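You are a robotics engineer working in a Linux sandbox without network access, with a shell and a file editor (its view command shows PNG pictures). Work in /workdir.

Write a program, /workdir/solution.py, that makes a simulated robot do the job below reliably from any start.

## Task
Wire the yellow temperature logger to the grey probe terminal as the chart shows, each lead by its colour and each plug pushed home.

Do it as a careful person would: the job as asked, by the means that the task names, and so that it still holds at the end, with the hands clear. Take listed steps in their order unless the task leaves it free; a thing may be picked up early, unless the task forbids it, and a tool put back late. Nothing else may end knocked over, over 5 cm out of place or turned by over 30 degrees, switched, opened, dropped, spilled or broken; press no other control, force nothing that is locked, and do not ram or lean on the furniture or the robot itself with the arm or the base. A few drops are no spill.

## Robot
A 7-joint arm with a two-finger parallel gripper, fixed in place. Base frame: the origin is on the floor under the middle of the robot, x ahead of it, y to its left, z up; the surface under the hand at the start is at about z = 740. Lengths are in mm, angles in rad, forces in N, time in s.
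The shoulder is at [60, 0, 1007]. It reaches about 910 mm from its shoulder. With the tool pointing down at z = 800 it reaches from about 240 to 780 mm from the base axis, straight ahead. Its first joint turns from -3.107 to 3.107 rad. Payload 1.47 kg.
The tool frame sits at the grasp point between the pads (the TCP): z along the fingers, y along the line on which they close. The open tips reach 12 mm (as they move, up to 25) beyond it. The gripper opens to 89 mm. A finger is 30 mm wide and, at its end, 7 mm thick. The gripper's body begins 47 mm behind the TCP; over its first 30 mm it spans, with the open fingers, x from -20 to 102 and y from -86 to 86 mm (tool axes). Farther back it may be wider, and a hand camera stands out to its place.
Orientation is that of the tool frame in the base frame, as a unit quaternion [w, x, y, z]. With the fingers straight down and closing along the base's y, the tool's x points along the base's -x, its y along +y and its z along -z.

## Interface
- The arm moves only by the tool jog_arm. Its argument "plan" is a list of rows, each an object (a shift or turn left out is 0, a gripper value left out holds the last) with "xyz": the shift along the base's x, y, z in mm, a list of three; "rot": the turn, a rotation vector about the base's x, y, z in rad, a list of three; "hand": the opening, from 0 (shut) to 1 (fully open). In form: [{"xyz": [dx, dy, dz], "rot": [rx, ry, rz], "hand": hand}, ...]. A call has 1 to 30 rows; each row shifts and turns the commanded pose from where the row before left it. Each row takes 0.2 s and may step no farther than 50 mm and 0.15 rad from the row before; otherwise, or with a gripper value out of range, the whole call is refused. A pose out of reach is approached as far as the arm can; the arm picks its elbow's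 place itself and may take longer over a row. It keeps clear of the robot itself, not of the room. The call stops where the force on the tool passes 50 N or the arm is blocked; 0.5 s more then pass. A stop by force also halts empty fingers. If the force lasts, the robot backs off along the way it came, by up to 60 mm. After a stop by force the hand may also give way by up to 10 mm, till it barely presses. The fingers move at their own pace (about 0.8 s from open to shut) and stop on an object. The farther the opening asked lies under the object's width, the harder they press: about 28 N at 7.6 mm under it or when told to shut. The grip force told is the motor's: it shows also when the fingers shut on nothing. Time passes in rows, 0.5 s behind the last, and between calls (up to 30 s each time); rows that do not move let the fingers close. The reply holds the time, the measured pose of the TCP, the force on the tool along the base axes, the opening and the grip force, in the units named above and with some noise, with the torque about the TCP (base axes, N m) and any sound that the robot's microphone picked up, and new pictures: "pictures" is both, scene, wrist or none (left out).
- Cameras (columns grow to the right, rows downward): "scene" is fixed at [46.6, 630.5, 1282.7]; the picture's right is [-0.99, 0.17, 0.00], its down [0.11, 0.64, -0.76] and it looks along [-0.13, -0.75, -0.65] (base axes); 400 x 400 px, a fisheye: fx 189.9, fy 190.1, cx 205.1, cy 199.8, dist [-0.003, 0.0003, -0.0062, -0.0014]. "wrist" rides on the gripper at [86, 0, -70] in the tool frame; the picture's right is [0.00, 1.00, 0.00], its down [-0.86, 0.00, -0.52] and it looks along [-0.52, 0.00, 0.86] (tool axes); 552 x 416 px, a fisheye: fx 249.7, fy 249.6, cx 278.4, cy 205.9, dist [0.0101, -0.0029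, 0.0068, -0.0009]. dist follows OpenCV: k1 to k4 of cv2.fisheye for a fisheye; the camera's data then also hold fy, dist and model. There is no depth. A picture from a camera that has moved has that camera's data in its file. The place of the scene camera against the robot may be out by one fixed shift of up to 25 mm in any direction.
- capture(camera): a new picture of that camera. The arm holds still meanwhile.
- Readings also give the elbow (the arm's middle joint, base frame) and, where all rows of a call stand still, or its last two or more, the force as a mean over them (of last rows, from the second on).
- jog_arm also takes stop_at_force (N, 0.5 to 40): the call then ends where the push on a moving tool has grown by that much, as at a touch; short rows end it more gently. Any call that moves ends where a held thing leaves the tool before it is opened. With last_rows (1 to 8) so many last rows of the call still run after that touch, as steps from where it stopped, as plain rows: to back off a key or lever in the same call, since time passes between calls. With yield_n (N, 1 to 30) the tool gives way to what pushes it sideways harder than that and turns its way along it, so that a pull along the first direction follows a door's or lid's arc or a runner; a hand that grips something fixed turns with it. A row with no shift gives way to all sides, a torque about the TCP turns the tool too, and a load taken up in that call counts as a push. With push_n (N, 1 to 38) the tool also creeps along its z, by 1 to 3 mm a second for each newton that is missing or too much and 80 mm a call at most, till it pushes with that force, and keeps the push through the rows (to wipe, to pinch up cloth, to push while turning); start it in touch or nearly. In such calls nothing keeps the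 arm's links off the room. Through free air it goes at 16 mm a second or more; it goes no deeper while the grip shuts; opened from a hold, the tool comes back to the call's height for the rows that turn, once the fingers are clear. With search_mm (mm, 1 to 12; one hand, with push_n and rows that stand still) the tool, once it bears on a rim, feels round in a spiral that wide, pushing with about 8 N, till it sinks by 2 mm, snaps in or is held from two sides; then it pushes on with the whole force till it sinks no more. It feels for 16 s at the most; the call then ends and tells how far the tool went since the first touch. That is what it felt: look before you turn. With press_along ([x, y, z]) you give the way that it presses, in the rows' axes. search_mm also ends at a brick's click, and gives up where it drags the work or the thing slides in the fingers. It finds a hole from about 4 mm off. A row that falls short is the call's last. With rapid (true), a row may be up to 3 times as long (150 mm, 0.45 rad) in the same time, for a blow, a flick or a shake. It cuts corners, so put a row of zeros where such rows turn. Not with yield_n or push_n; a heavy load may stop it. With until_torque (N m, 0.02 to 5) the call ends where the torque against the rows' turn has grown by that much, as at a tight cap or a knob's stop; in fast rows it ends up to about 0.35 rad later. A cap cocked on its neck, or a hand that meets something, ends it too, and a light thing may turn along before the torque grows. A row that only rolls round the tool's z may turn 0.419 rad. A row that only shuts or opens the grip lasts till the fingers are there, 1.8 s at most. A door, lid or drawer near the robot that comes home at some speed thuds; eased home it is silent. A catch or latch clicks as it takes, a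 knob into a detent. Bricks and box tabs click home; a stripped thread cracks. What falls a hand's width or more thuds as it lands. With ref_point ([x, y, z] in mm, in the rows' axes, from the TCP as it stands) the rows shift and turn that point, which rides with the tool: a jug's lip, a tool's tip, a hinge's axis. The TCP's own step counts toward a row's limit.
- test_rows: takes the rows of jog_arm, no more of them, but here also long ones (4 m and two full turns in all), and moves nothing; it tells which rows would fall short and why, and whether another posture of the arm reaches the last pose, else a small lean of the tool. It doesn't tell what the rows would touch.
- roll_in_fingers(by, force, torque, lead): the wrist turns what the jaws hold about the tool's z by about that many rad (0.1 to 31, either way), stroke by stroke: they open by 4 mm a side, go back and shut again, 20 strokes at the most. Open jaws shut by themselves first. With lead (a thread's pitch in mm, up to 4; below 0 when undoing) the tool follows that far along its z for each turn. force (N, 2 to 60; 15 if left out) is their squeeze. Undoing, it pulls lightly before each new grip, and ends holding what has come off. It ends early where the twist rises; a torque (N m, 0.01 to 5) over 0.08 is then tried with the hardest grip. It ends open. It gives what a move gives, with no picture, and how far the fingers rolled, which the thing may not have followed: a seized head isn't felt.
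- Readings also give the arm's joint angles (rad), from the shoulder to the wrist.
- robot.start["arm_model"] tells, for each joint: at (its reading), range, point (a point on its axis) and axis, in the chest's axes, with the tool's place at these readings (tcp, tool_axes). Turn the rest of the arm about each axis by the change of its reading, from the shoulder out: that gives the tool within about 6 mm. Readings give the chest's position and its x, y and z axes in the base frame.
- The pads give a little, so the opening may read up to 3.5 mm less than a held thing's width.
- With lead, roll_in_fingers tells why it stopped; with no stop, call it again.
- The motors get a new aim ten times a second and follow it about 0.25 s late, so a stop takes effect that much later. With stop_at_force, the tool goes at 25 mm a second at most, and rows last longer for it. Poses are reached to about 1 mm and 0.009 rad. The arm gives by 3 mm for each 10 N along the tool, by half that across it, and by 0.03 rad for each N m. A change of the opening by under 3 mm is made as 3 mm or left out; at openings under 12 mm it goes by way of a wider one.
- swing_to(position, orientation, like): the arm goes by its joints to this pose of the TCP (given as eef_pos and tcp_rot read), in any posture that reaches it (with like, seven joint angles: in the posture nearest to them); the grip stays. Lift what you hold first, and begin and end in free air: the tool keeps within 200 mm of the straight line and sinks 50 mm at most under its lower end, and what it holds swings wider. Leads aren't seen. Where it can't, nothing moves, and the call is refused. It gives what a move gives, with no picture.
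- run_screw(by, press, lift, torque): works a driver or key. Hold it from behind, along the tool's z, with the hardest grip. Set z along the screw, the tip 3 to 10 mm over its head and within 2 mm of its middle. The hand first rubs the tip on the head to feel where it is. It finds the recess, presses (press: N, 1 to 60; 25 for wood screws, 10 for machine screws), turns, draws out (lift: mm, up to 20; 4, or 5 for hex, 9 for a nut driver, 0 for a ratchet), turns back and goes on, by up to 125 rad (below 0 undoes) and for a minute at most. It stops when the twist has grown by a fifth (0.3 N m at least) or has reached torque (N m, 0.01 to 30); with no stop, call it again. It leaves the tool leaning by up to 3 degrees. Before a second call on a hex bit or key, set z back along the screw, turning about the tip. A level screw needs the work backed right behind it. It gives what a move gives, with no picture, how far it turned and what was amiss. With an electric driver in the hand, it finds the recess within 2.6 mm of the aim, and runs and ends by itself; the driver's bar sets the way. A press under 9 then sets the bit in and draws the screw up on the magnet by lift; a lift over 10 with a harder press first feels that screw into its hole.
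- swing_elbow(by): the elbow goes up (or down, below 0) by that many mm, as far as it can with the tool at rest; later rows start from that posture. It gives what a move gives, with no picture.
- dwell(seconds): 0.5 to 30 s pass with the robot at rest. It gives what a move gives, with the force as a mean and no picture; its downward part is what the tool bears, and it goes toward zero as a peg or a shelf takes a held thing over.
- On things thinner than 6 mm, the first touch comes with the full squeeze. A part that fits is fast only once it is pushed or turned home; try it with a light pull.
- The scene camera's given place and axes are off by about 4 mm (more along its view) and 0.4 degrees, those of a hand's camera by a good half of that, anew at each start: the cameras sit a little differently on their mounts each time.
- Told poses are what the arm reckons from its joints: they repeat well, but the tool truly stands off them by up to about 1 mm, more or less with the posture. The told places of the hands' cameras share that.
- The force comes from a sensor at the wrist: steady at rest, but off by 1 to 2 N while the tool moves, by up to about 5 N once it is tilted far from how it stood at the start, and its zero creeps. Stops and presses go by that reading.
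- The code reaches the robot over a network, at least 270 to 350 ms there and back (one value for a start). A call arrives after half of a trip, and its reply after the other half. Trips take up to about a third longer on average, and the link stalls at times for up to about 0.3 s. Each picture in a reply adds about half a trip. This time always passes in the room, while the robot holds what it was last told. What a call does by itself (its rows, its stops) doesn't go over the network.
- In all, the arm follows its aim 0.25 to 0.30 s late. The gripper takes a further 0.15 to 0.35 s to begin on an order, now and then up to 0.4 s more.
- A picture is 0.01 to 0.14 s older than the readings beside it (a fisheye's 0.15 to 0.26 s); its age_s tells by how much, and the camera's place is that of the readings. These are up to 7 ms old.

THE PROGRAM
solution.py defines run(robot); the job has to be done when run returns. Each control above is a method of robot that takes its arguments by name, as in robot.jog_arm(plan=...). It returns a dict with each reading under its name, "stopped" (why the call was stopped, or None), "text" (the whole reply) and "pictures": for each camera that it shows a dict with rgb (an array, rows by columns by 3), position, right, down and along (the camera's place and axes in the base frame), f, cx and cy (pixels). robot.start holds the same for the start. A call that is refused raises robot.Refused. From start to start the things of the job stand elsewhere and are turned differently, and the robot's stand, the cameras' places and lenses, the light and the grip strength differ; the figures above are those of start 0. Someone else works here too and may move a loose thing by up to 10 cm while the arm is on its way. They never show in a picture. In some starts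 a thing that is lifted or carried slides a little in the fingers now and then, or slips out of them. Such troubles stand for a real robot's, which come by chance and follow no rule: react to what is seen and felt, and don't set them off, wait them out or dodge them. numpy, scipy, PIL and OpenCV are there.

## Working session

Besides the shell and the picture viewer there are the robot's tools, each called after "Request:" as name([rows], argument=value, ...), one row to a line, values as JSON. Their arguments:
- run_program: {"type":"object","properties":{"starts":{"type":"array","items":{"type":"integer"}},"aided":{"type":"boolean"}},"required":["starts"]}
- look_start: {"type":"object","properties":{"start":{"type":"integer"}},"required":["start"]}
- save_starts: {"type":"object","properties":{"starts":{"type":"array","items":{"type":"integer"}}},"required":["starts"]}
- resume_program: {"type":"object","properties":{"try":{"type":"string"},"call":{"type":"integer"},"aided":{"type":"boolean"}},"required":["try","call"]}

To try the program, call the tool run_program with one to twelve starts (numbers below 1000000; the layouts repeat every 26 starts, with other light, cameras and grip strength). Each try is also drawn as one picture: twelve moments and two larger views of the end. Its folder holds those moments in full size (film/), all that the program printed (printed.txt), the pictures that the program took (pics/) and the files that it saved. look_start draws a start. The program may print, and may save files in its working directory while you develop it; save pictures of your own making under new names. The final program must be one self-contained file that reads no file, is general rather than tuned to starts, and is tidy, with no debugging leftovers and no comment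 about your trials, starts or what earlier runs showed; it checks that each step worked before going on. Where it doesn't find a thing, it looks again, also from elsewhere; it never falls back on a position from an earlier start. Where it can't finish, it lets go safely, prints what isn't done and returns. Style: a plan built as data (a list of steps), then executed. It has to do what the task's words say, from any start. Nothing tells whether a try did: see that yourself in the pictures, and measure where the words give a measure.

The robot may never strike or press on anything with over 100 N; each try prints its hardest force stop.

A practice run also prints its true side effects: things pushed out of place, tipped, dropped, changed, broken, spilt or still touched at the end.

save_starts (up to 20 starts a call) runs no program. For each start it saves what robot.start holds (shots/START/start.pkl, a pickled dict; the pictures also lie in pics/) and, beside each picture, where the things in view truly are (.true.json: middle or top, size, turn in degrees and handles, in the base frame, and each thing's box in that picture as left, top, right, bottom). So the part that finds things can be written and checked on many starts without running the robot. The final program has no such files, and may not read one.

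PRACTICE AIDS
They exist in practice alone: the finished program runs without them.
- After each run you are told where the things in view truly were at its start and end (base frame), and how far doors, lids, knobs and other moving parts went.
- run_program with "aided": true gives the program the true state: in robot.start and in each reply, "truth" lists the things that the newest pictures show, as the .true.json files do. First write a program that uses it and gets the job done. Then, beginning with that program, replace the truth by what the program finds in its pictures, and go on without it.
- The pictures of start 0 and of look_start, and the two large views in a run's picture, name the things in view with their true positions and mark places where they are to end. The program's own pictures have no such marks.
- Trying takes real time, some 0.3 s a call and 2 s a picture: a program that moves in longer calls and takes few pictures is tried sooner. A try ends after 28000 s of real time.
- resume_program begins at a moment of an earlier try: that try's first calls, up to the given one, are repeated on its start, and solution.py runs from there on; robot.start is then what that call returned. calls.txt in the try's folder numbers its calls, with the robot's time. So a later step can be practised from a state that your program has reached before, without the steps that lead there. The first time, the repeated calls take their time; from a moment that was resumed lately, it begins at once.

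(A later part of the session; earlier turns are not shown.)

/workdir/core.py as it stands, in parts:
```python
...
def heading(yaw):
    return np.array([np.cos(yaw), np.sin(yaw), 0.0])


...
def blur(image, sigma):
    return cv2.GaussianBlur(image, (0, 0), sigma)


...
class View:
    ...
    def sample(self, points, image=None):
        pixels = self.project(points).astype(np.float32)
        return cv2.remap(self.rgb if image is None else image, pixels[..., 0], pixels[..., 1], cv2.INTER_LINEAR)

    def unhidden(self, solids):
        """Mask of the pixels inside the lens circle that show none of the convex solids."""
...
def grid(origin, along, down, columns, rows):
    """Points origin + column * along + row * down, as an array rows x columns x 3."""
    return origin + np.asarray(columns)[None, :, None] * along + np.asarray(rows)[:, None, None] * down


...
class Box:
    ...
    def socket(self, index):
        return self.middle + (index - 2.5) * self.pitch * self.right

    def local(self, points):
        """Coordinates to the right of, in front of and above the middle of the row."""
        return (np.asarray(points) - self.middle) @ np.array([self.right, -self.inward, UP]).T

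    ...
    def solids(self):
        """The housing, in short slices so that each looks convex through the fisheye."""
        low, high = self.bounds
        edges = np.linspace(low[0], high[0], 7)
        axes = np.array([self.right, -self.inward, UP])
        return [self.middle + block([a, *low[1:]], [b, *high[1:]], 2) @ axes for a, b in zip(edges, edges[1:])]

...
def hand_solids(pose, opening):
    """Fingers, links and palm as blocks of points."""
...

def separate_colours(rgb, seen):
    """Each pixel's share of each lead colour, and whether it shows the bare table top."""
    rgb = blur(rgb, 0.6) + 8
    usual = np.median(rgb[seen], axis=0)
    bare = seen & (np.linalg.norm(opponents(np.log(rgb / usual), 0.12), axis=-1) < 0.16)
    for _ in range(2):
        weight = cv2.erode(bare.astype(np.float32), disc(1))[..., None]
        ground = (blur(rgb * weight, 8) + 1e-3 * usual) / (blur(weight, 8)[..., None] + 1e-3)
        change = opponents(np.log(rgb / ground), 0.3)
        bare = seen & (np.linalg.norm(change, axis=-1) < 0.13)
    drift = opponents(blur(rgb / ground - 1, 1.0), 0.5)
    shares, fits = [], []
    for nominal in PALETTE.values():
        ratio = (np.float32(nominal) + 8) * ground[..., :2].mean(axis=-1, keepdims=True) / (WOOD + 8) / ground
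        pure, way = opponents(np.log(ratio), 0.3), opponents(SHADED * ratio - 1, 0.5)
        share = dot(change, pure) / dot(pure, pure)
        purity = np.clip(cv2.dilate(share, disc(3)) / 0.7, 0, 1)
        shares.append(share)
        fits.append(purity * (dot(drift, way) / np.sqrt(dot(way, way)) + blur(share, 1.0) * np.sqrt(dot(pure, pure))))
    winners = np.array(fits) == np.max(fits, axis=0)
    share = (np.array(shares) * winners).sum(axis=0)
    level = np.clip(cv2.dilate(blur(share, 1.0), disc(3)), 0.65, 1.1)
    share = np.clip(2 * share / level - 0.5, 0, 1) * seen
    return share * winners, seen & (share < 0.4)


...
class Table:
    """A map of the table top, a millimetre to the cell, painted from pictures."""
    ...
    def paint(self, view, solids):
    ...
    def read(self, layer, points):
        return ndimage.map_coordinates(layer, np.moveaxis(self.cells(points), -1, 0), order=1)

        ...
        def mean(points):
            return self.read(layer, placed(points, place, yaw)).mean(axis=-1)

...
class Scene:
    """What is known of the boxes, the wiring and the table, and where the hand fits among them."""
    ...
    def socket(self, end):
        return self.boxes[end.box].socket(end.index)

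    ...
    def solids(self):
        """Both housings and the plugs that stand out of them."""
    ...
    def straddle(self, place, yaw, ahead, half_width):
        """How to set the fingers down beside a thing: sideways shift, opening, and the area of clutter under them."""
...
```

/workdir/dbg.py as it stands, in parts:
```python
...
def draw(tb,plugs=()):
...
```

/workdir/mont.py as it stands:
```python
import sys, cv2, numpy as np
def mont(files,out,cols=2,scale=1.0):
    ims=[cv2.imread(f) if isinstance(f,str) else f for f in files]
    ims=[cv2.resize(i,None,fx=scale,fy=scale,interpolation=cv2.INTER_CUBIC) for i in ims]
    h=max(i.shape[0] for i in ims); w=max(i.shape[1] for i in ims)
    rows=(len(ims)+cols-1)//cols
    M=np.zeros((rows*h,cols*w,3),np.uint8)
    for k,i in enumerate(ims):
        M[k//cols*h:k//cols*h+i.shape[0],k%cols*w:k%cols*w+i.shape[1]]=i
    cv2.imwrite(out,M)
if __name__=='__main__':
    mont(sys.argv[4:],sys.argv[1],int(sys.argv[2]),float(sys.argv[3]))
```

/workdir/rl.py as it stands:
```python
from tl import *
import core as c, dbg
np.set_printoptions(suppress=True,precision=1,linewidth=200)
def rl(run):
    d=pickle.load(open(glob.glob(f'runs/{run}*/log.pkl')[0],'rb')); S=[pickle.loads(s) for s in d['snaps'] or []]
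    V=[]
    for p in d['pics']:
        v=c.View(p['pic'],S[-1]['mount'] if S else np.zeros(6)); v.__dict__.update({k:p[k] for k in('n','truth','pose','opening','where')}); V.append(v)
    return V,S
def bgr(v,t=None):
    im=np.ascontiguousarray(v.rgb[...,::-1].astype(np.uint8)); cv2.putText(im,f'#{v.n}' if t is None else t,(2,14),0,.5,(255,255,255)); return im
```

View /workdir/v/a.png

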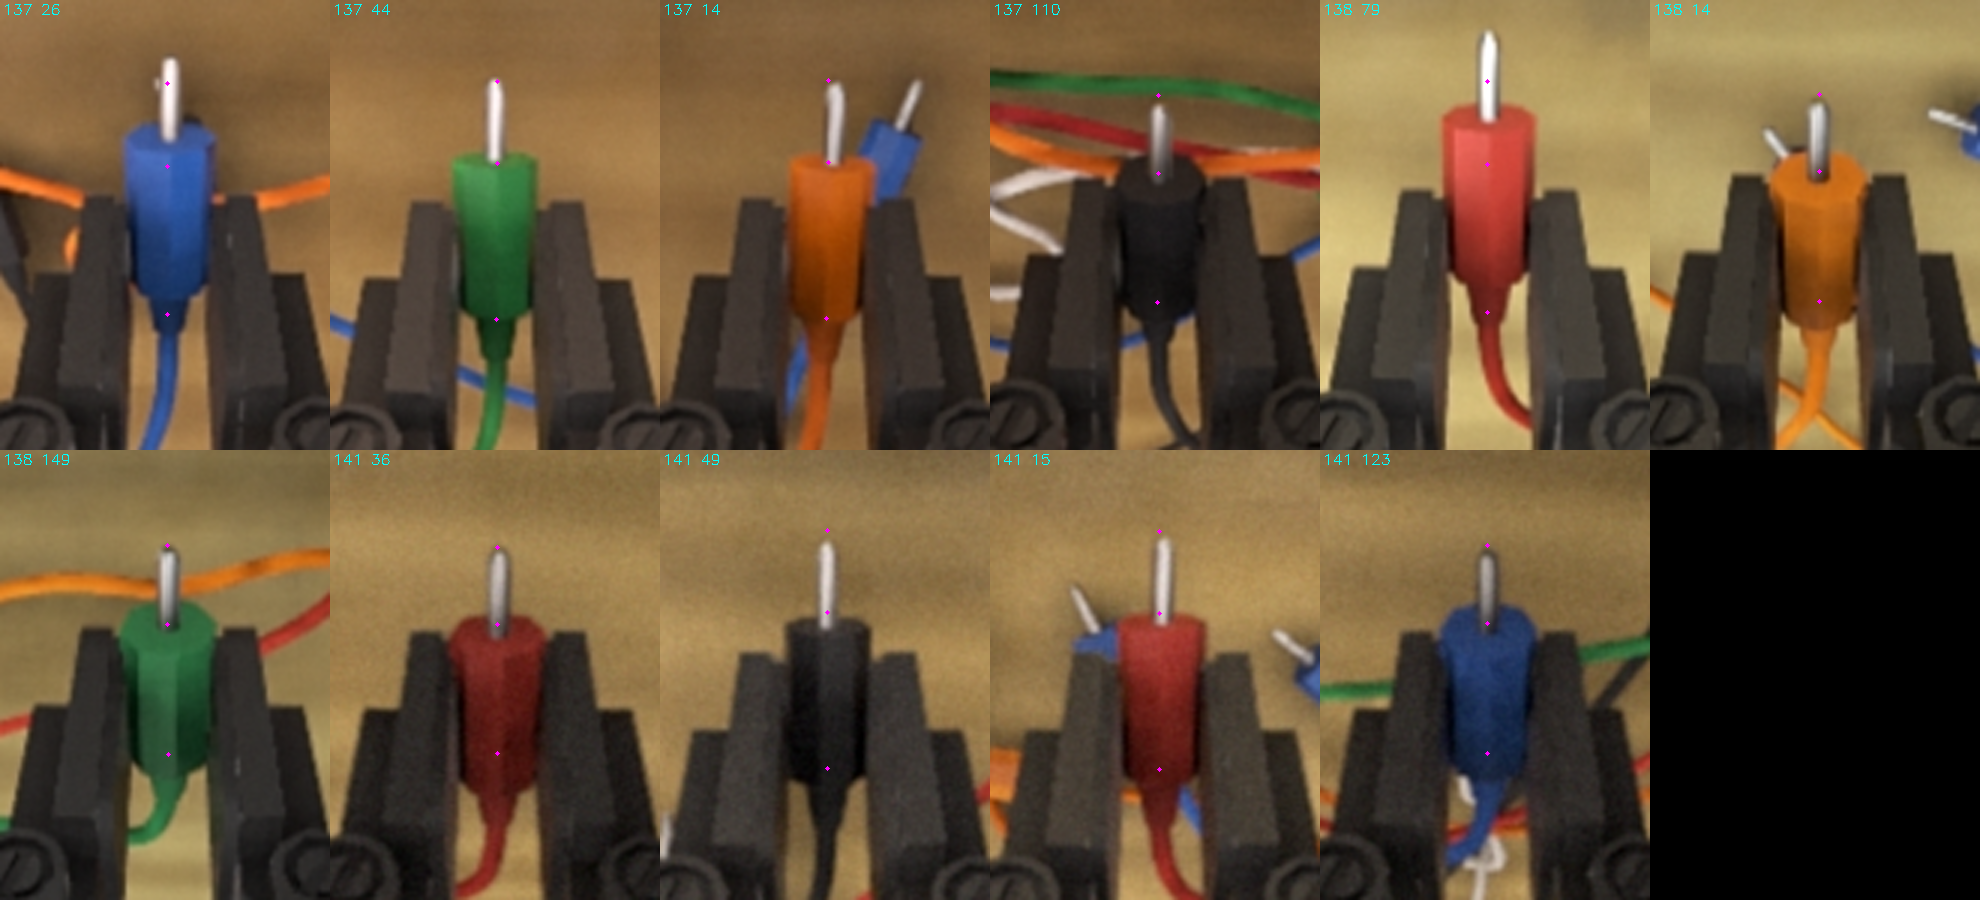

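```bash
cd /workdir && cat > t20.py <<'E'
from rl import *
from mont import mont
ims=[];flat=[]
for run in ('020_start139',):
    V,S=rl(run); B=S[-1]['boxes']
    for k,v in enumerate([v for v in V if v.where=='inspect']):
        ims.append(bgr(v)); b=list(B.values())[k//2]; print(b.local(v.position))
        f=v.sample(c.grid(b.middle,b.right,-b.inward,np.arange(-69,69,.25)+(60 if k%2 else -60),np.arange(-20,84,.25)))
        f=np.ascontiguousarray(f[...,::-1].astype(np.uint8)); f[80,::4]=(255,0,255); f[80+112,::4]=(255,0,255); flat.append(f)
mont(ims[:2]+flat,'v/a.png',3)
E
python3 t20.py
```

```text
[-58.8  74.8 183.8]
[ 61.6  75.2 183.1]
[-58.6  74.5 183.7]
[ 61.6  74.3 183.6]
```

View /workdir/v/a.png

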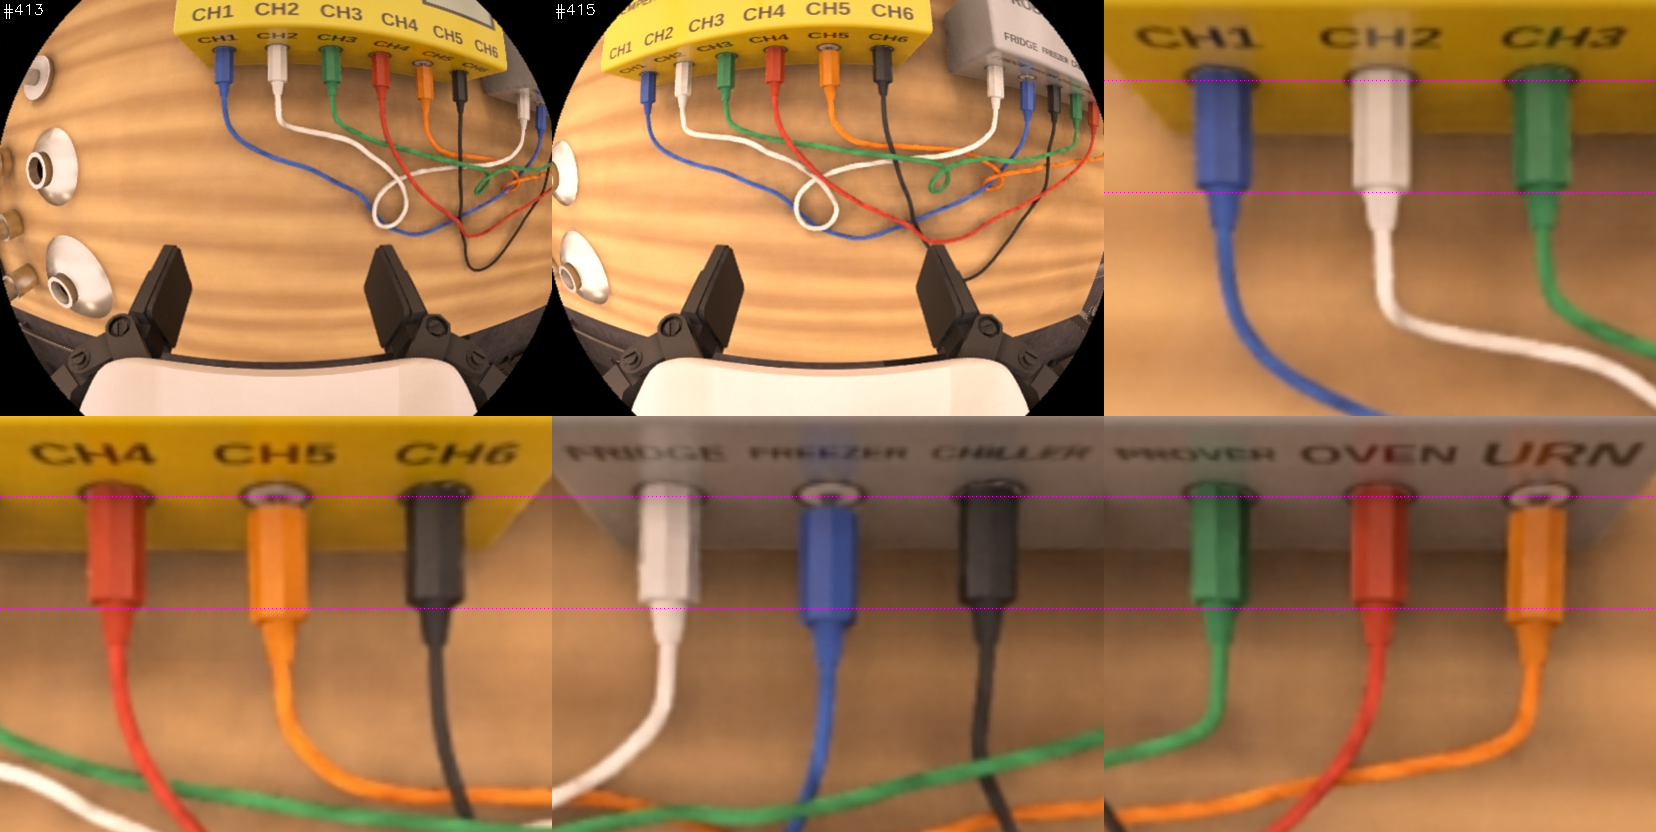

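```bash
cd /workdir && cat > t21.py <<'E'
from rl import *
from mont import mont
import sys
def cases(runs,want):
    for run in runs:
        V,S=rl(run)
        for k,s in enumerate(S):
            if want(s): yield run,k,s,V[s['npics']-1]
def scene(s,views):
    sc=c.Scene(); sc.boxes=s['boxes']; sc.ends=s['ends']; sc.table=c.Table(s['frame'],s['z'])
    for v in views: sc.table.paint(v,c.hand_solids(v.pose,v.opening)+sc.solids())
    return sc
if __name__=='__main__':
  ims=[]
  for run,k,s,v in cases([f'020_start{i}' for i in range(130,142)],lambda s:s['grasp'].end is None):
    sc=scene(s,[v]); p=s['grasp'].plug
    g=c.grid(p.place,c.heading(p.yaw-np.pi/2),-c.heading(p.yaw),np.arange(-40,40,.7),np.arange(-60,75,.7))
    a=np.ascontiguousarray(v.sample(g)[...,::-1].astype(np.uint8)); d=dbg.draw(sc.table); b=np.stack([sc.table.read(d[...,i],g) for i in range(3)],-1)
    cv2.putText(a,f'{run[-3:]}/{k} c{sc.straddle(p.place,p.yaw,c.GRIP_AHEAD,c.PLUG_RADIUS)[2]:.0f}',(2,12),0,.4,(255,255,255)); ims.append(np.hstack([a,b]))
  print(len(ims)); mont(ims,'v/a.png',8)
E
python3 t21.py
```

```text
87
```

View /workdir/v/a.png

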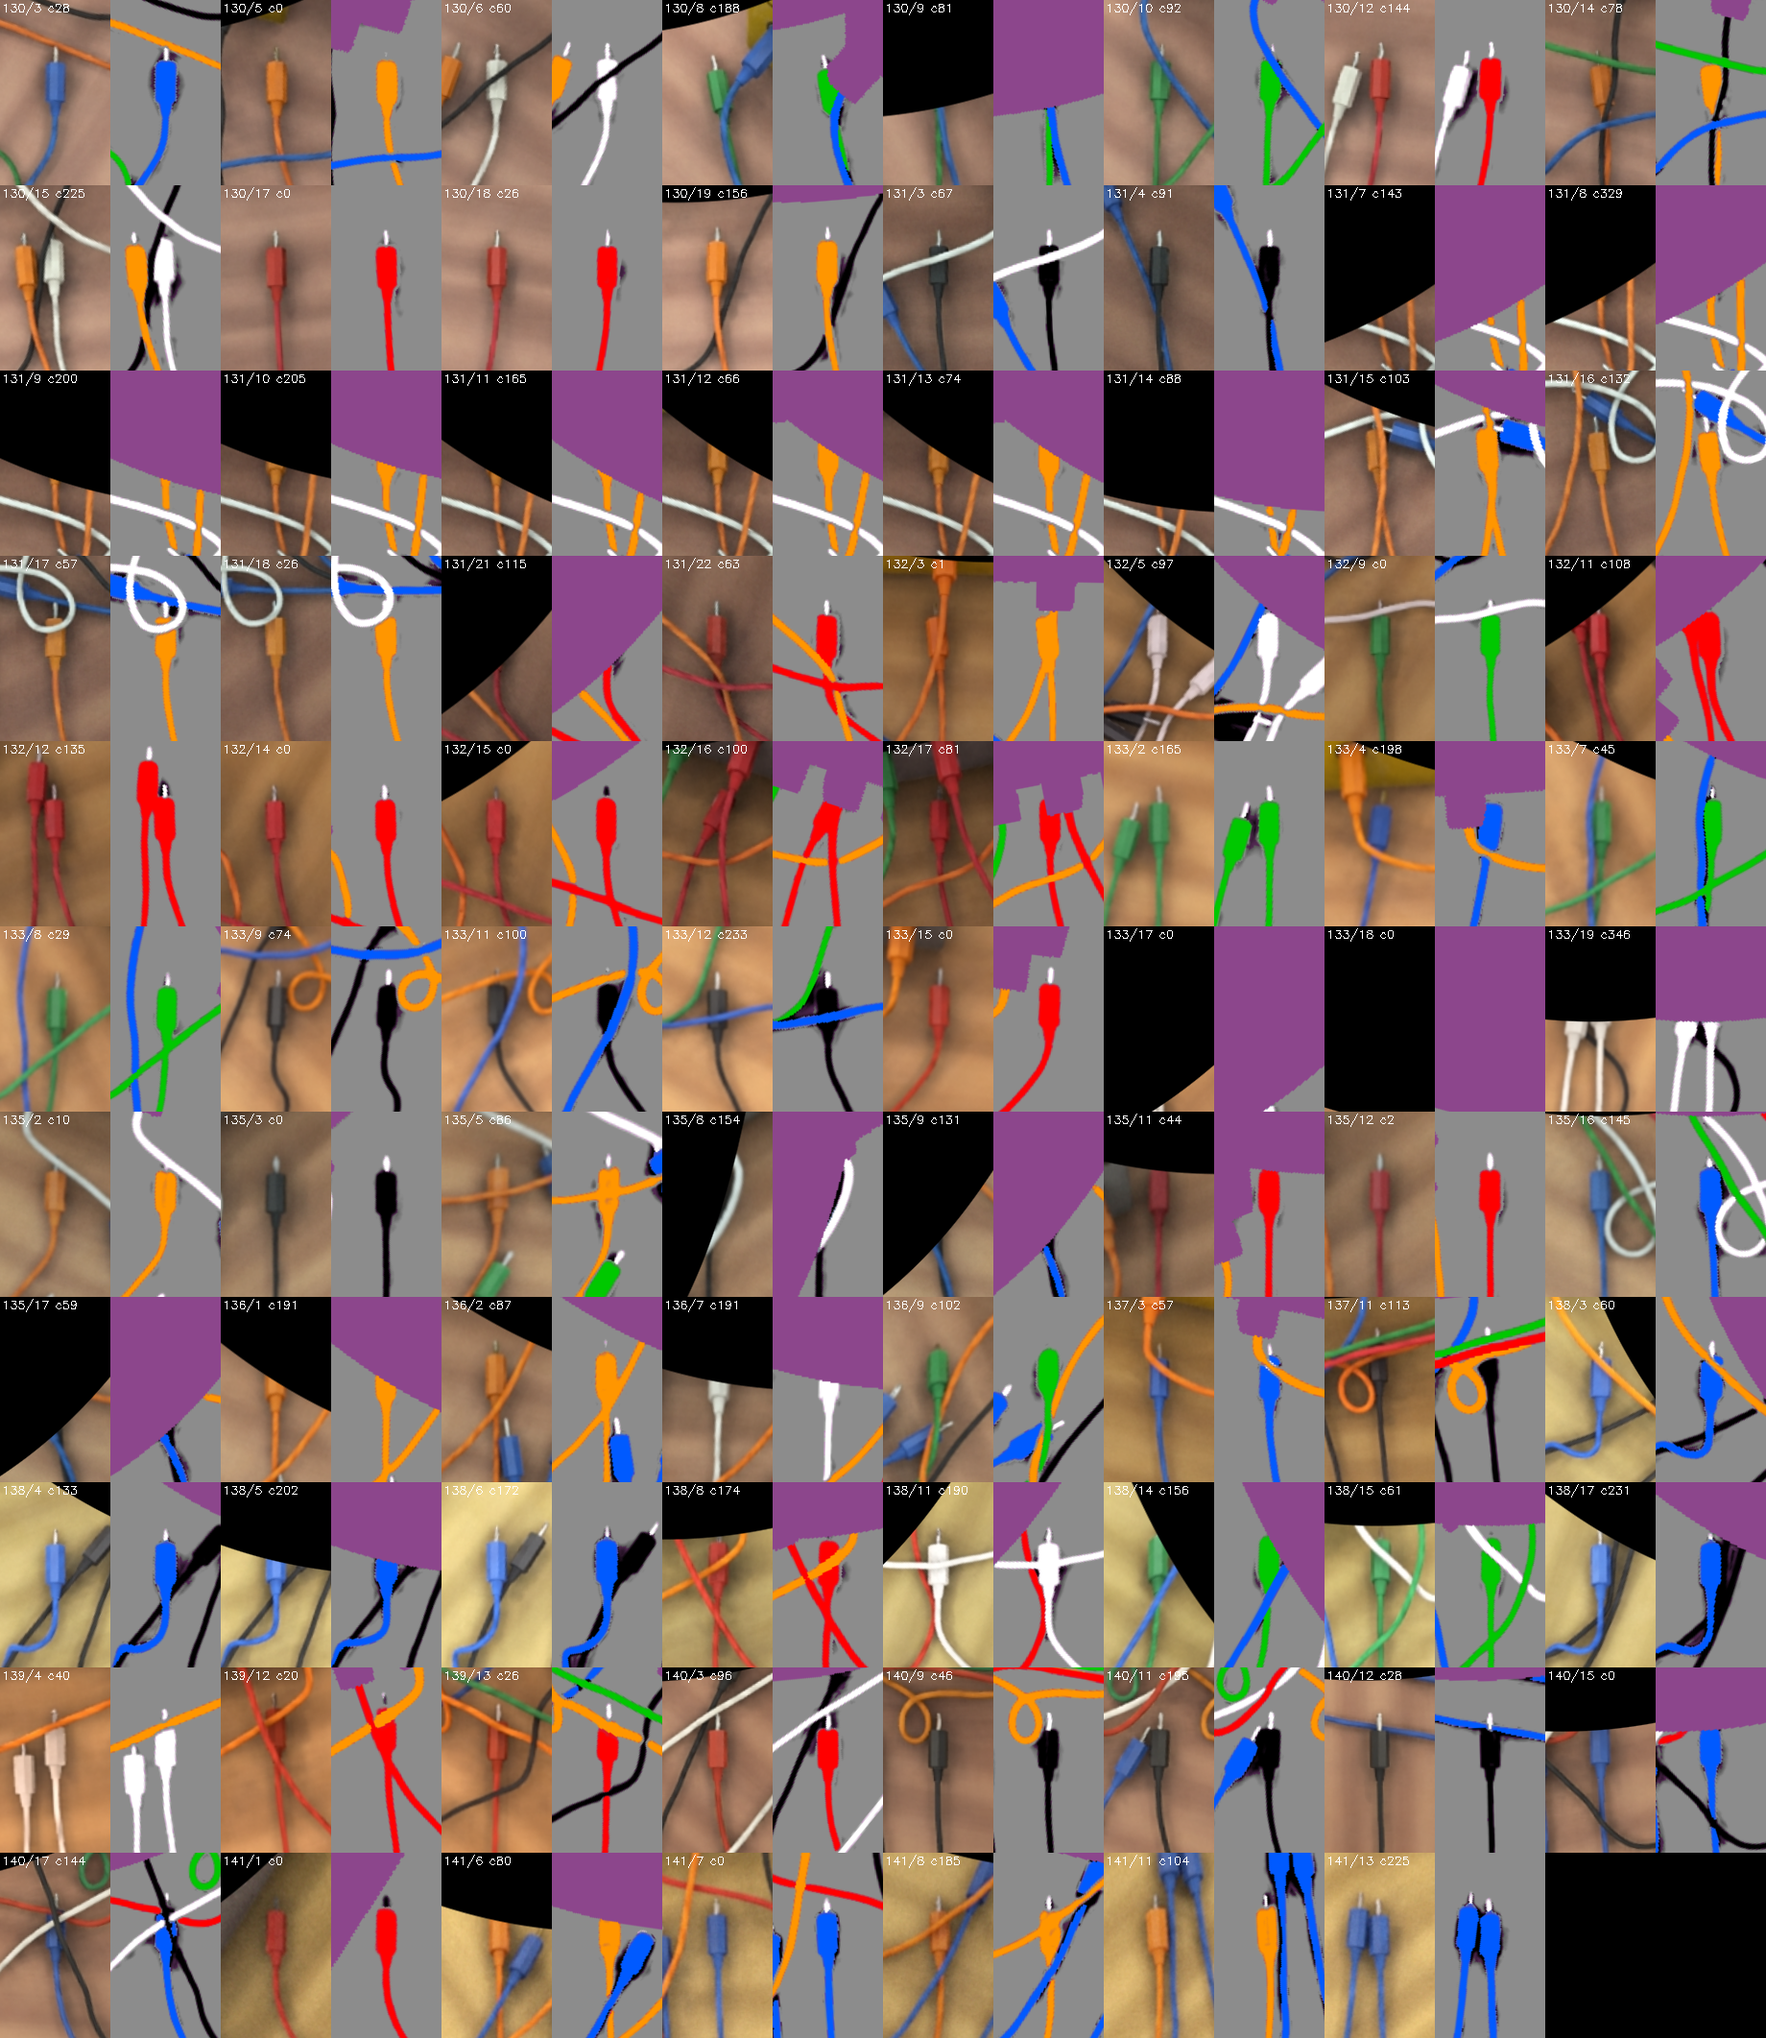

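```bash
cd /workdir && cat > t22.py <<'E'
from rl import *
tw=[];tg=[]
for i in range(130,142):
    run=f'020_start{i}'
    try: V,S=rl(run)
    except Exception as e: continue
    def truth(k,col):
        a=S[k-1]['npics'] if k else 0; pts=[]
        for v in V[a:S[k]['npics']]:
            if v.where!='choose_grasp': continue
            for t in v.truth or []:
                if t['name']==col+' plug' and t['centre'][2]<S[k]['z']+25 and all(np.linalg.norm(np.array(t['centre'])-p)>8 for p in pts): pts.append(np.array(t['centre']))
        return pts
    for k in range(len(S)-1):
        g=S[k]['grasp']; col=g.plug.colour; L=S[k]['boxes']['logger']; A=truth(k,col); B=truth(k+1,col)
        if g.end is None:
            other=[p for p in A if np.linalg.norm(p-g.plug.place)>10]
            if len(B)!=len(A) or not B: continue
            if other: B.remove if 0 else None; B=sorted(B,key=lambda p:-np.linalg.norm(p-other[0]))
            ax=np.array([-c.heading(g.pose[3]),c.heading(g.pose[3]+np.pi/2)])
            tg.append((np.linalg.norm((g.pose[:3]-g.plug.place)[:2]),*(ax@(g.drag_to-g.pose)[:3]),*(ax@(B[0]-g.plug.place)),len(A),i,k))
        elif len(A)==2 and len(B)==1:
            t=max(A,key=lambda p:np.linalg.norm(p-g.plug.place)); so=L.local(S[k]['boxes'][g.end.box].socket(g.end.index))[:2]
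            nxt=next((s['grasp'] for s in S[k+1:] if s['grasp'].plug.colour==col),None)
            tw.append(f'{i}/{k} {col[:3]} u{so[0]:.0f} p{(L.local(g.plug.place)[:2]-so).astype(int)} t{(L.local(t)[:2]-so).astype(int)}>{(L.local(B[0])[:2]-so).astype(int)}'+(' TUG' if nxt and nxt.end is None else ''))
print('d back side -> back side n'); print('; '.join('%d %d,%d>%d,%d n%d'%t[:6] for t in sorted(tg) if t[0]<110))
print('\n'.join(tw))
E
python3 t22.py | sed 's/  */ /g; s/\[ /[/g'
```

```text
d back side -> back side n
43 36,15>33,-10 n2; 43 70,0>15,-24 n1; 43 64,-27>43,-18 n2; 43 69,0>59,-6 n2; 43 27,-28>30,-19 n1; 43 50,-130>40,-94 n1; 43 36,-15>20,-2 n1; 43 25,65>6,76 n1; 43 39,0>3,-1 n1; 43 70,0>62,-1 n2; 43 40,0>6,-2 n1; 43 25,65>25,67 n2; 43 140,0>165,31 n1; 43 69,0>56,-12 n2; 43 69,0>66,0 n2; 43 48,-50>32,-61 n2; 43 48,-50>49,-19 n1; 43 69,0>61,-9 n2; 43 36,-93>37,-65 n1; 43 39,0>33,0 n2; 43 40,0>6,-64 n1; 44 40,0>27,-3 n1; 44 40,0>27,3 n1; 44 39,0>30,-4 n2; 44 70,0>74,57 n1; 44 36,93>-1,0 n1; 52 36,-15>14,-37 n1; 53 70,0>47,21 n1; 53 48,50>26,59 n1; 57 36,93>8,6 n1; 63 64,-27>16,-45 n2; 63 100,0>33,93 n1; 63 99,0>98,0 n2; 63 100,0>63,32 n1; 64 128,-54>103,-93 n1; 71 100,0>60,67 n1; 73 128,54>9,-6 n2; 73 99,0>-11,-4 n1; 73 36,-93>26,-45 n1; 73 50,130>51,26 n1; 76 69,71>63,12 n1; 83 139,0>136,-14 n2; 83 70,0>69,-12 n1; 83 69,-71>52,-49 n2; 83 92,38>83,2 n2; 83 92,38>52,70 n1; 89 97,100>72,63 n1; 93 14,-37>22,78 n1; 93 97,-100>0,-24 n1; 93 69,-71>19,-25 n1; 93 97,-100>56,-41 n1; 95 69,0>68,-2 n1; 98 92,-38>50,49 n1; 102 128,54>88,-36 n1; 107 99,0>88,-66 n1; 108 92,-38>53,-21 n1
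130/0 bla u280 p[-101 76] t[-147 129]>[-157 119]
130/2 blu u-99 p[141 120] t[185 144]>[175 146] TUG
130/7 gre u-20 p[-196 43] t[-133 0]>[-95 38] TUG
130/13 whi u200 p[151 165] t[66 195]>[42 154] TUG
130/20 red u359 p[86 258] t[-44 251]>[-75 234]
131/0 whi u203 p[142 77] t[108 71]>[98 55]
131/2 bla u281 p[-79 98] t[-123 102]>[-132 75] TUG
131/6 ora u58 p[-95 80] t[-23 32]>[-24 32] TUG
131/20 red u359 p[145 114] t[83 66]>[82 66] TUG
132/0 blu u242 p[-118 51] t[-159 78]>[-162 76]
132/2 ora u58 p[-91 121] t[-16 73]>[-4 46] TUG
132/6 whi u203 p[91 129] t[57 173]>[19 147]
132/8 gre u-19 p[-111 73] t[-53 156]>[15 148] TUG
132/13 red u358 p[120 114] t[76 68]>[78 63] TUG
133/0 ora u61 p[-101 86] t[-48 88]>[-46 74]
133/3 blu u-102 p[152 119] t[182 34]>[182 31] TUG
133/6 gre u-20 p[-92 123] t[-50 156]>[-44 84] TUG
133/14 red u362 p[81 95] t[68 39]>[68 41] TUG
135/0 whi u199 p[174 80] t[121 114]>[114 92]
135/4 ora u60 p[-205 41] t[-81 112]>[-73 104] TUG
135/7 bla u280 p[-71 93] t[-89 36]>[-88 32] TUG
135/10 red u360 p[103 41] t[89 -5]>[88 -3] TUG
135/14 gre u-20 p[-140 137] t[9 177]>[54 162]
136/0 ora u61 p[-102 40] t[-52 54]>[-47 43] TUG
136/4 bla u280 p[-56 116] t[-99 131]>[-116 111]
136/8 gre u-20 p[-98 117] t[83 81]>[83 81] TUG
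137/0 ora u58 p[-96 45] t[-72 21]>[-71 21]
137/2 blu u242 p[-99 84] t[-170 60]>[-171 57] TUG
137/5 gre u-19 p[-238 -53] t[-182 -1]>[-172 39]
137/7 whi u203 p[138 184] t[105 152]>[111 130]
137/9 red u357 p[139 142] t[88 125]>[105 96]
138/0 ora u60 p[-141 132] t[-79 69]>[-82 63]
138/2 blu u-100 p[160 101] t[210 85]>[220 69] TUG
138/7 red u360 p[125 84] t[27 84]>[23 51] TUG
138/10 whi u200 p[131 213] t[46 184]>[37 152] TUG
138/13 gre u-20 p[-208 11] t[-106 32]>[-96 26] TUG
139/0 blu u240 p[-176 25] t[-233 71]>[-230 70]
139/2 ora u60 p[-146 94] t[-60 24]>[-61 37]
139/5 whi u200 p[153 132] t[114 104]>[114 101]
139/7 bla u280 p[-49 155] t[-89 178]>[-109 162]
139/9 gre u-20 p[-145 74] t[-108 105]>[-107 89]
139/11 red u360 p[162 16] t[41 106]>[10 63] TUG
140/0 ora u58 p[-147 49] t[-116 25]>[-113 32]
140/2 red u357 p[24 133] t[-44 184]>[-82 168] TUG
140/5 gre u-19 p[-229 9] t[-202 24]>[-194 40]
140/7 whi u203 p[99 147] t[79 116]>[72 119]
140/10 bla u280 p[-26 152] t[-83 138]>[-91 131] TUG
140/16 blu u241 p[-93 233] t[-118 139]>[-115 137] TUG
141/0 red u20 p[263 40] t[315 43]>[322 26] TUG
141/3 bla u100 p[92 29] t[142 23]>[140 24]
141/5 ora u60 p[-104 57] t[-76 104]>[-69 82] TUG
141/9 gre u-20 p[-190 32] t[-131 36]>[-114 37]
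141/14 blu u-100 p[139 179] t[178 254]>[184 251]
```

```bash
cd /workdir && cat > t23.py <<'E'
from t21 import *
src=open('core.py').read()
i=src.index('def separate_colours'); j=src.index('    drift =',i)
exec(src[i:j].replace('separate_colours','pre')+'    return rgb,ground\n',c.__dict__)
ims=[]
for run,k in [(130,12),(130,18),(130,19),(131,15),(133,12),(135,16),(137,11),(138,17),(140,17),(141,13),(132,12),(136,9)]:
    V,S=rl(f'020_start{run}'); s=S[k]; v=V[s['npics']-1]; p=s['grasp'].plug
    g=c.grid(p.place,c.heading(p.yaw-np.pi/2),-c.heading(p.yaw),np.arange(-150,150.),np.arange(-100,200.))
    sc=scene(s,[]); seen=v.sample(g,v.unhidden(c.hand_solids(v.pose,v.opening)+sc.solids()))>.99
    rgb,ground=c.pre(v.sample(g),seen)
    ch=np.log(rgb/ground); L=-ch[...,:2].mean(-1); warm=lambda x:np.log(x[...,:2].mean(-1)/x[...,2]); N=1-warm(c.blur(rgb,.8))/warm(ground)
    sh,_=c.separate_colours(v.sample(g),seen)
    w=np.s_[60:160,115:185]; G=lambda x:np.repeat(np.clip(x[w]*255,0,255)[...,None],3,2)
    J=lambda x:cv2.applyColorMap(G(x).astype(np.uint8),cv2.COLORMAP_JET)
    ims.append(cv2.resize(np.hstack([np.clip(rgb[w][...,::-1],0,255),J(L),J(N),G(sh[5])]).astype(np.uint8),None,fx=2,fy=2))
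mont(ims,'v/a.png',3)
E
python3 t23.py
```

```text
(no output)
```

View /workdir/v/a.png

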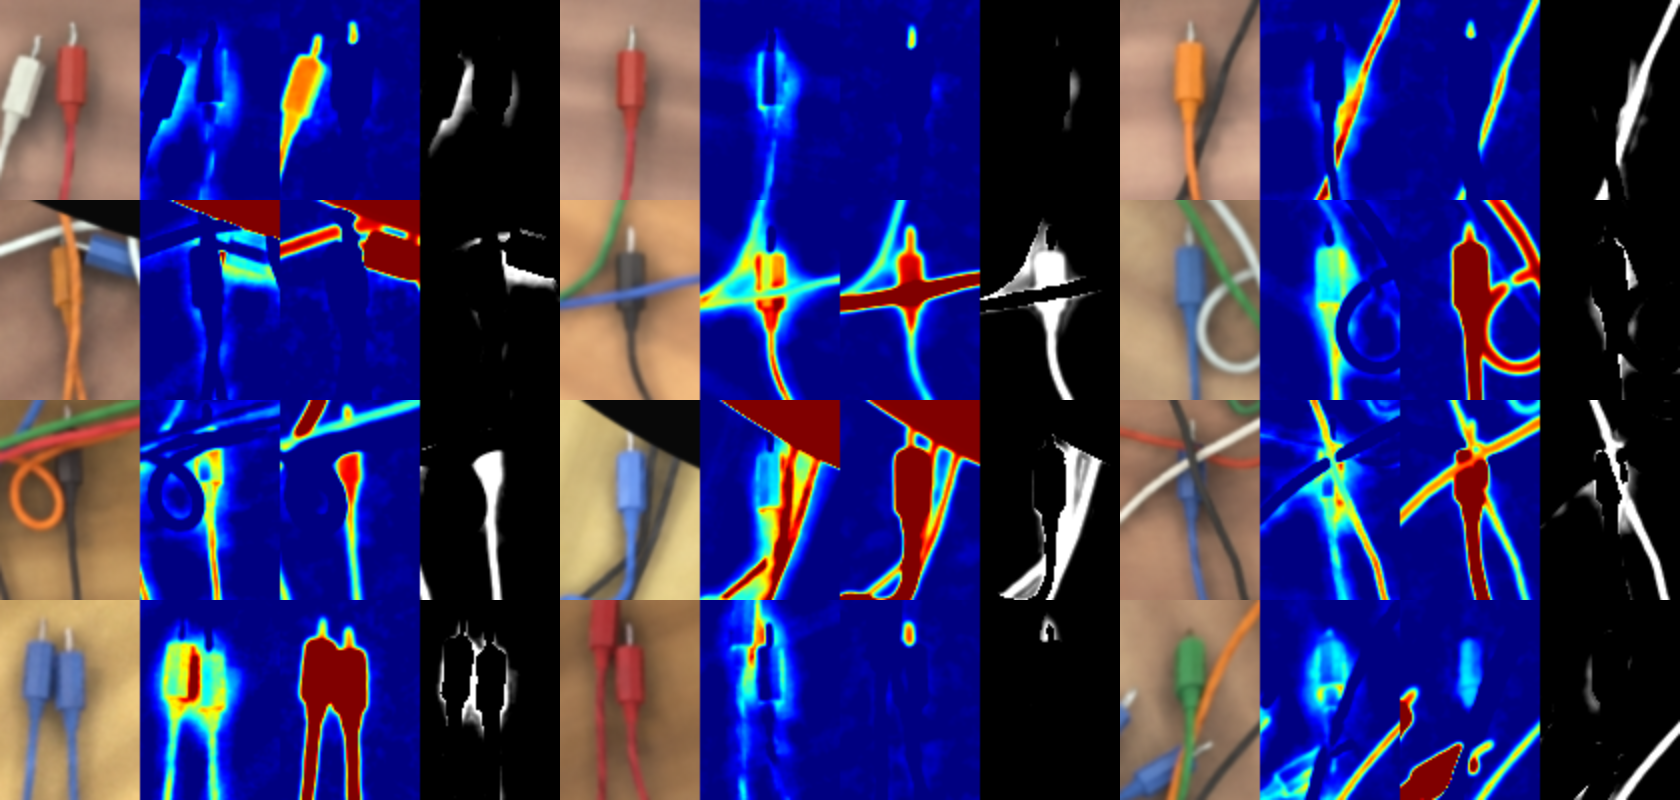

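```bash
cd /workdir && for f in runs/020*/log.txt; do echo -n "${f:14:3}: "; grep "stop_at_force=5 " $f | sed -E 's/.*w=([0-9.]+).*F=\[.*\] *(STOP)?.*/\1\2/' | tr '\n' ' '; echo; done; python3 sm.py 020_start136; grep -h "stop_at_force=8 .*STOP" runs/020*/log.txt | cut -c1-200 | head; grep -n -B3 -A22 "^tug" runs/020_start136/log.txt | tail -22 | cut -c1-190
```

```text
130: 3.2 2.8 2.8 3.2 3.2STOP 3.6 3.2 3.2 3.2 3.2STOP 2.8 2.8 3.2 3.2 3.6 3.6 
131: 3.2 5.3 5.3 2.7STOP 2.7STOP 2.7STOP 2.7STOP 2.7STOP 2.7STOP 2.7 2.7STOP 2.7 2.7 3.6 3.2 3.2 2.7 2.7 2.7 
132: 3.2 3.2 2.8 2.8 3.2 3.2 3.2 3.2 3.2 2.8 2.4STOP 3.2 3.2 
133: 3.1 3.5 3.1STOP 3.1 3.1 2.8 3.1 3.1 2.8 3.5 3.5 2.8 2.8 2.8 2.8 
134: 
135: 3.1 2.9 3.6 3.6 3.1 3.1STOP 2.9 2.9 2.9 2.9 3.1 3.6 3.6 2.9 2.9 
136: 3.2 2.9 2.9 2.9 2.9 2.9 2.9STOP 
137: 3.2 3.2 
138: 4.1 4.1 3.5 3.5 3.2 3.2 2.7 2.7 3.2 3.2 2.7 2.7 2.7 2.7 3.2 3.2 
139: 3.2 3.2 3.2 3.2 3.2 
140: 3.2 3.2 3.5 3.2 3.5 3.5 3.5 3.5 
141: 2.9 3.5 3.3 3.3 3.3 3.3 3.3 3.3 3.3 
== 020_start136
0 #35 t69 L5 orange -45,52 y-0.29 p0.38 c0 s1.32 L4 snap@22
1 #61 t135 L6 orange 44,184 y-0.10 p0.0 c0 s1.31 tug [ 24 219]
2 #81 t176 L5 orange 50,178 y-0.20 p0.0 c0 s1.28 tug [-28 293]
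3 #102 t223 L5 orange 53,177 y-0.18 p0.0 c0 s1.31 T5 snap@22
4 #127 t292 L5 black 223,120 y0.02 p0.0 c0 s1.27 T2 snap@22
5 #151 t351 L5 black 167,118 y0.30 p0.0 c8 s1.29 L5 !the fingers came down on a cord
6 #168 t386 L5 black 167,118 y0.36 p0.0 c9 s1.30 L5 FORK
7 #211 t480 L10 white 348,140 y-0.19 p0.0 c0 s1.31 tug [321 277]
8 #242 t543 L10 green -116,119 y1.00 p0.0 c0 s1.32 L2 snap@32
9 #279 t629 L11 green 125,176 y-0.31 p0.0 c0 s1.30 tug [191 299] !the arm did not get to [493. 252. 873.]: the !the arm did not get to [493. 252. 873.]: the !the arm did not get to [493. 252. 873.]: the !the arm did not get to [493. 252. 873.]: the !the arm did not get to [493. 252. 873.]: the
340-   #280 t=633 rows=4  -> [124.8 176.8  89.6] w=17.6 el=8 F=[ 0.  -0.3 -0.2]   
341-   #281 t=634 rows=4  -> [124.8 176.4  33.5] w=17.6 el=10 F=[ 0.1  0.1 -0.2]   
342-   #282 t=638 rows=13 stop_at_force=4 -> [124.3 176.7 -13.6] w=17.6 el=13 F=[ 0.  -0.1 -0.2]   
343-   #283 t=641 rows=12 stop_at_force=2.5 -> [124.1 176.2 -20.8] w=17.6 el=13 F=[-0.2 -0.1  0.1]  STOP stopped in row 11: the force on the tool changed by as much as was ask 
344-   #284 t=642 rows=2  -> [124.1 176.2 -20.8] w=17.6 el=13 F=[-0.1 -0.1  0. ]   
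345-   #285 t=645 rows=3  -> [124.1 176.2 -20.9] w=2.9 el=13 F=[-0.1 -0.  -0.1]   
346-   #286 t=650 rows=21 stop_at_force=5 -> [161.9 244.5  -0.2] w=2.9 el=4 F=[-0.1  0.3 -0.5]   
347-   #287 t=653 rows=14 stop_at_force=5 -> [180.4 278.6   1.4] w=2.9 el=2 F=[ 0.6  3.  -0.1]  STOP stopped in row 11: the force on the tool changed by as much as was ask 
348-   #288 t=655 rows=3  -> [180.4 279.7  -0.5] w=20.2 el=1 F=[ 0.2  1.4 -0.2]   
349-   #289 t=657 rows=5  -> [179.  277.1  90.7] w=20.5 el=-2 F=[ 1.4  7.6 -2.5]   
350-choose_grasp real=863
351-   #290 t=658 rows=swing  -> [304.  157.4  85.8] w=23.8 el=2 F=[-9.7 23.1 -5.5]  STOP the force on the tool passed its limit at 69 N (the readings are from  
352-!! choose_grasp: the arm did not get to [493. 252. 873.]: the force on the tool passed its limit at 69 N (the readings are from after the stop); the commanded pose is now the measured on
353-wire_one_end real=868 1
354-choose_grasp real=868
355-   #291 t=660 rows=swing  -> [315.2 151.9  84.5] w=47.9 el=3 F=[-7.3 15.7 -4.3]  STOP the force on the tool passed its limit at 66 N (the readings are from  
356-!! choose_grasp: the arm did not get to [493. 252. 873.]: the force on the tool passed its limit at 66 N (the readings are from after the stop); the commanded pose is now the measured on
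357-wire_one_end real=871 2
358-choose_grasp real=871
359-   #292 t=661 rows=swing  -> [317.1 149.4  84.3] w=46.1 el=3 F=[-8.7 19.3 -4.4]  STOP the force on the tool passed its limit at 67 N (the readings are from  
360-!! choose_grasp: the arm did not get to [493. 252. 873.]: the force on the tool passed its limit at 67 N (the readings are from after the stop); the commanded pose is now the measured on
361-wire_one_end real=874 3
```

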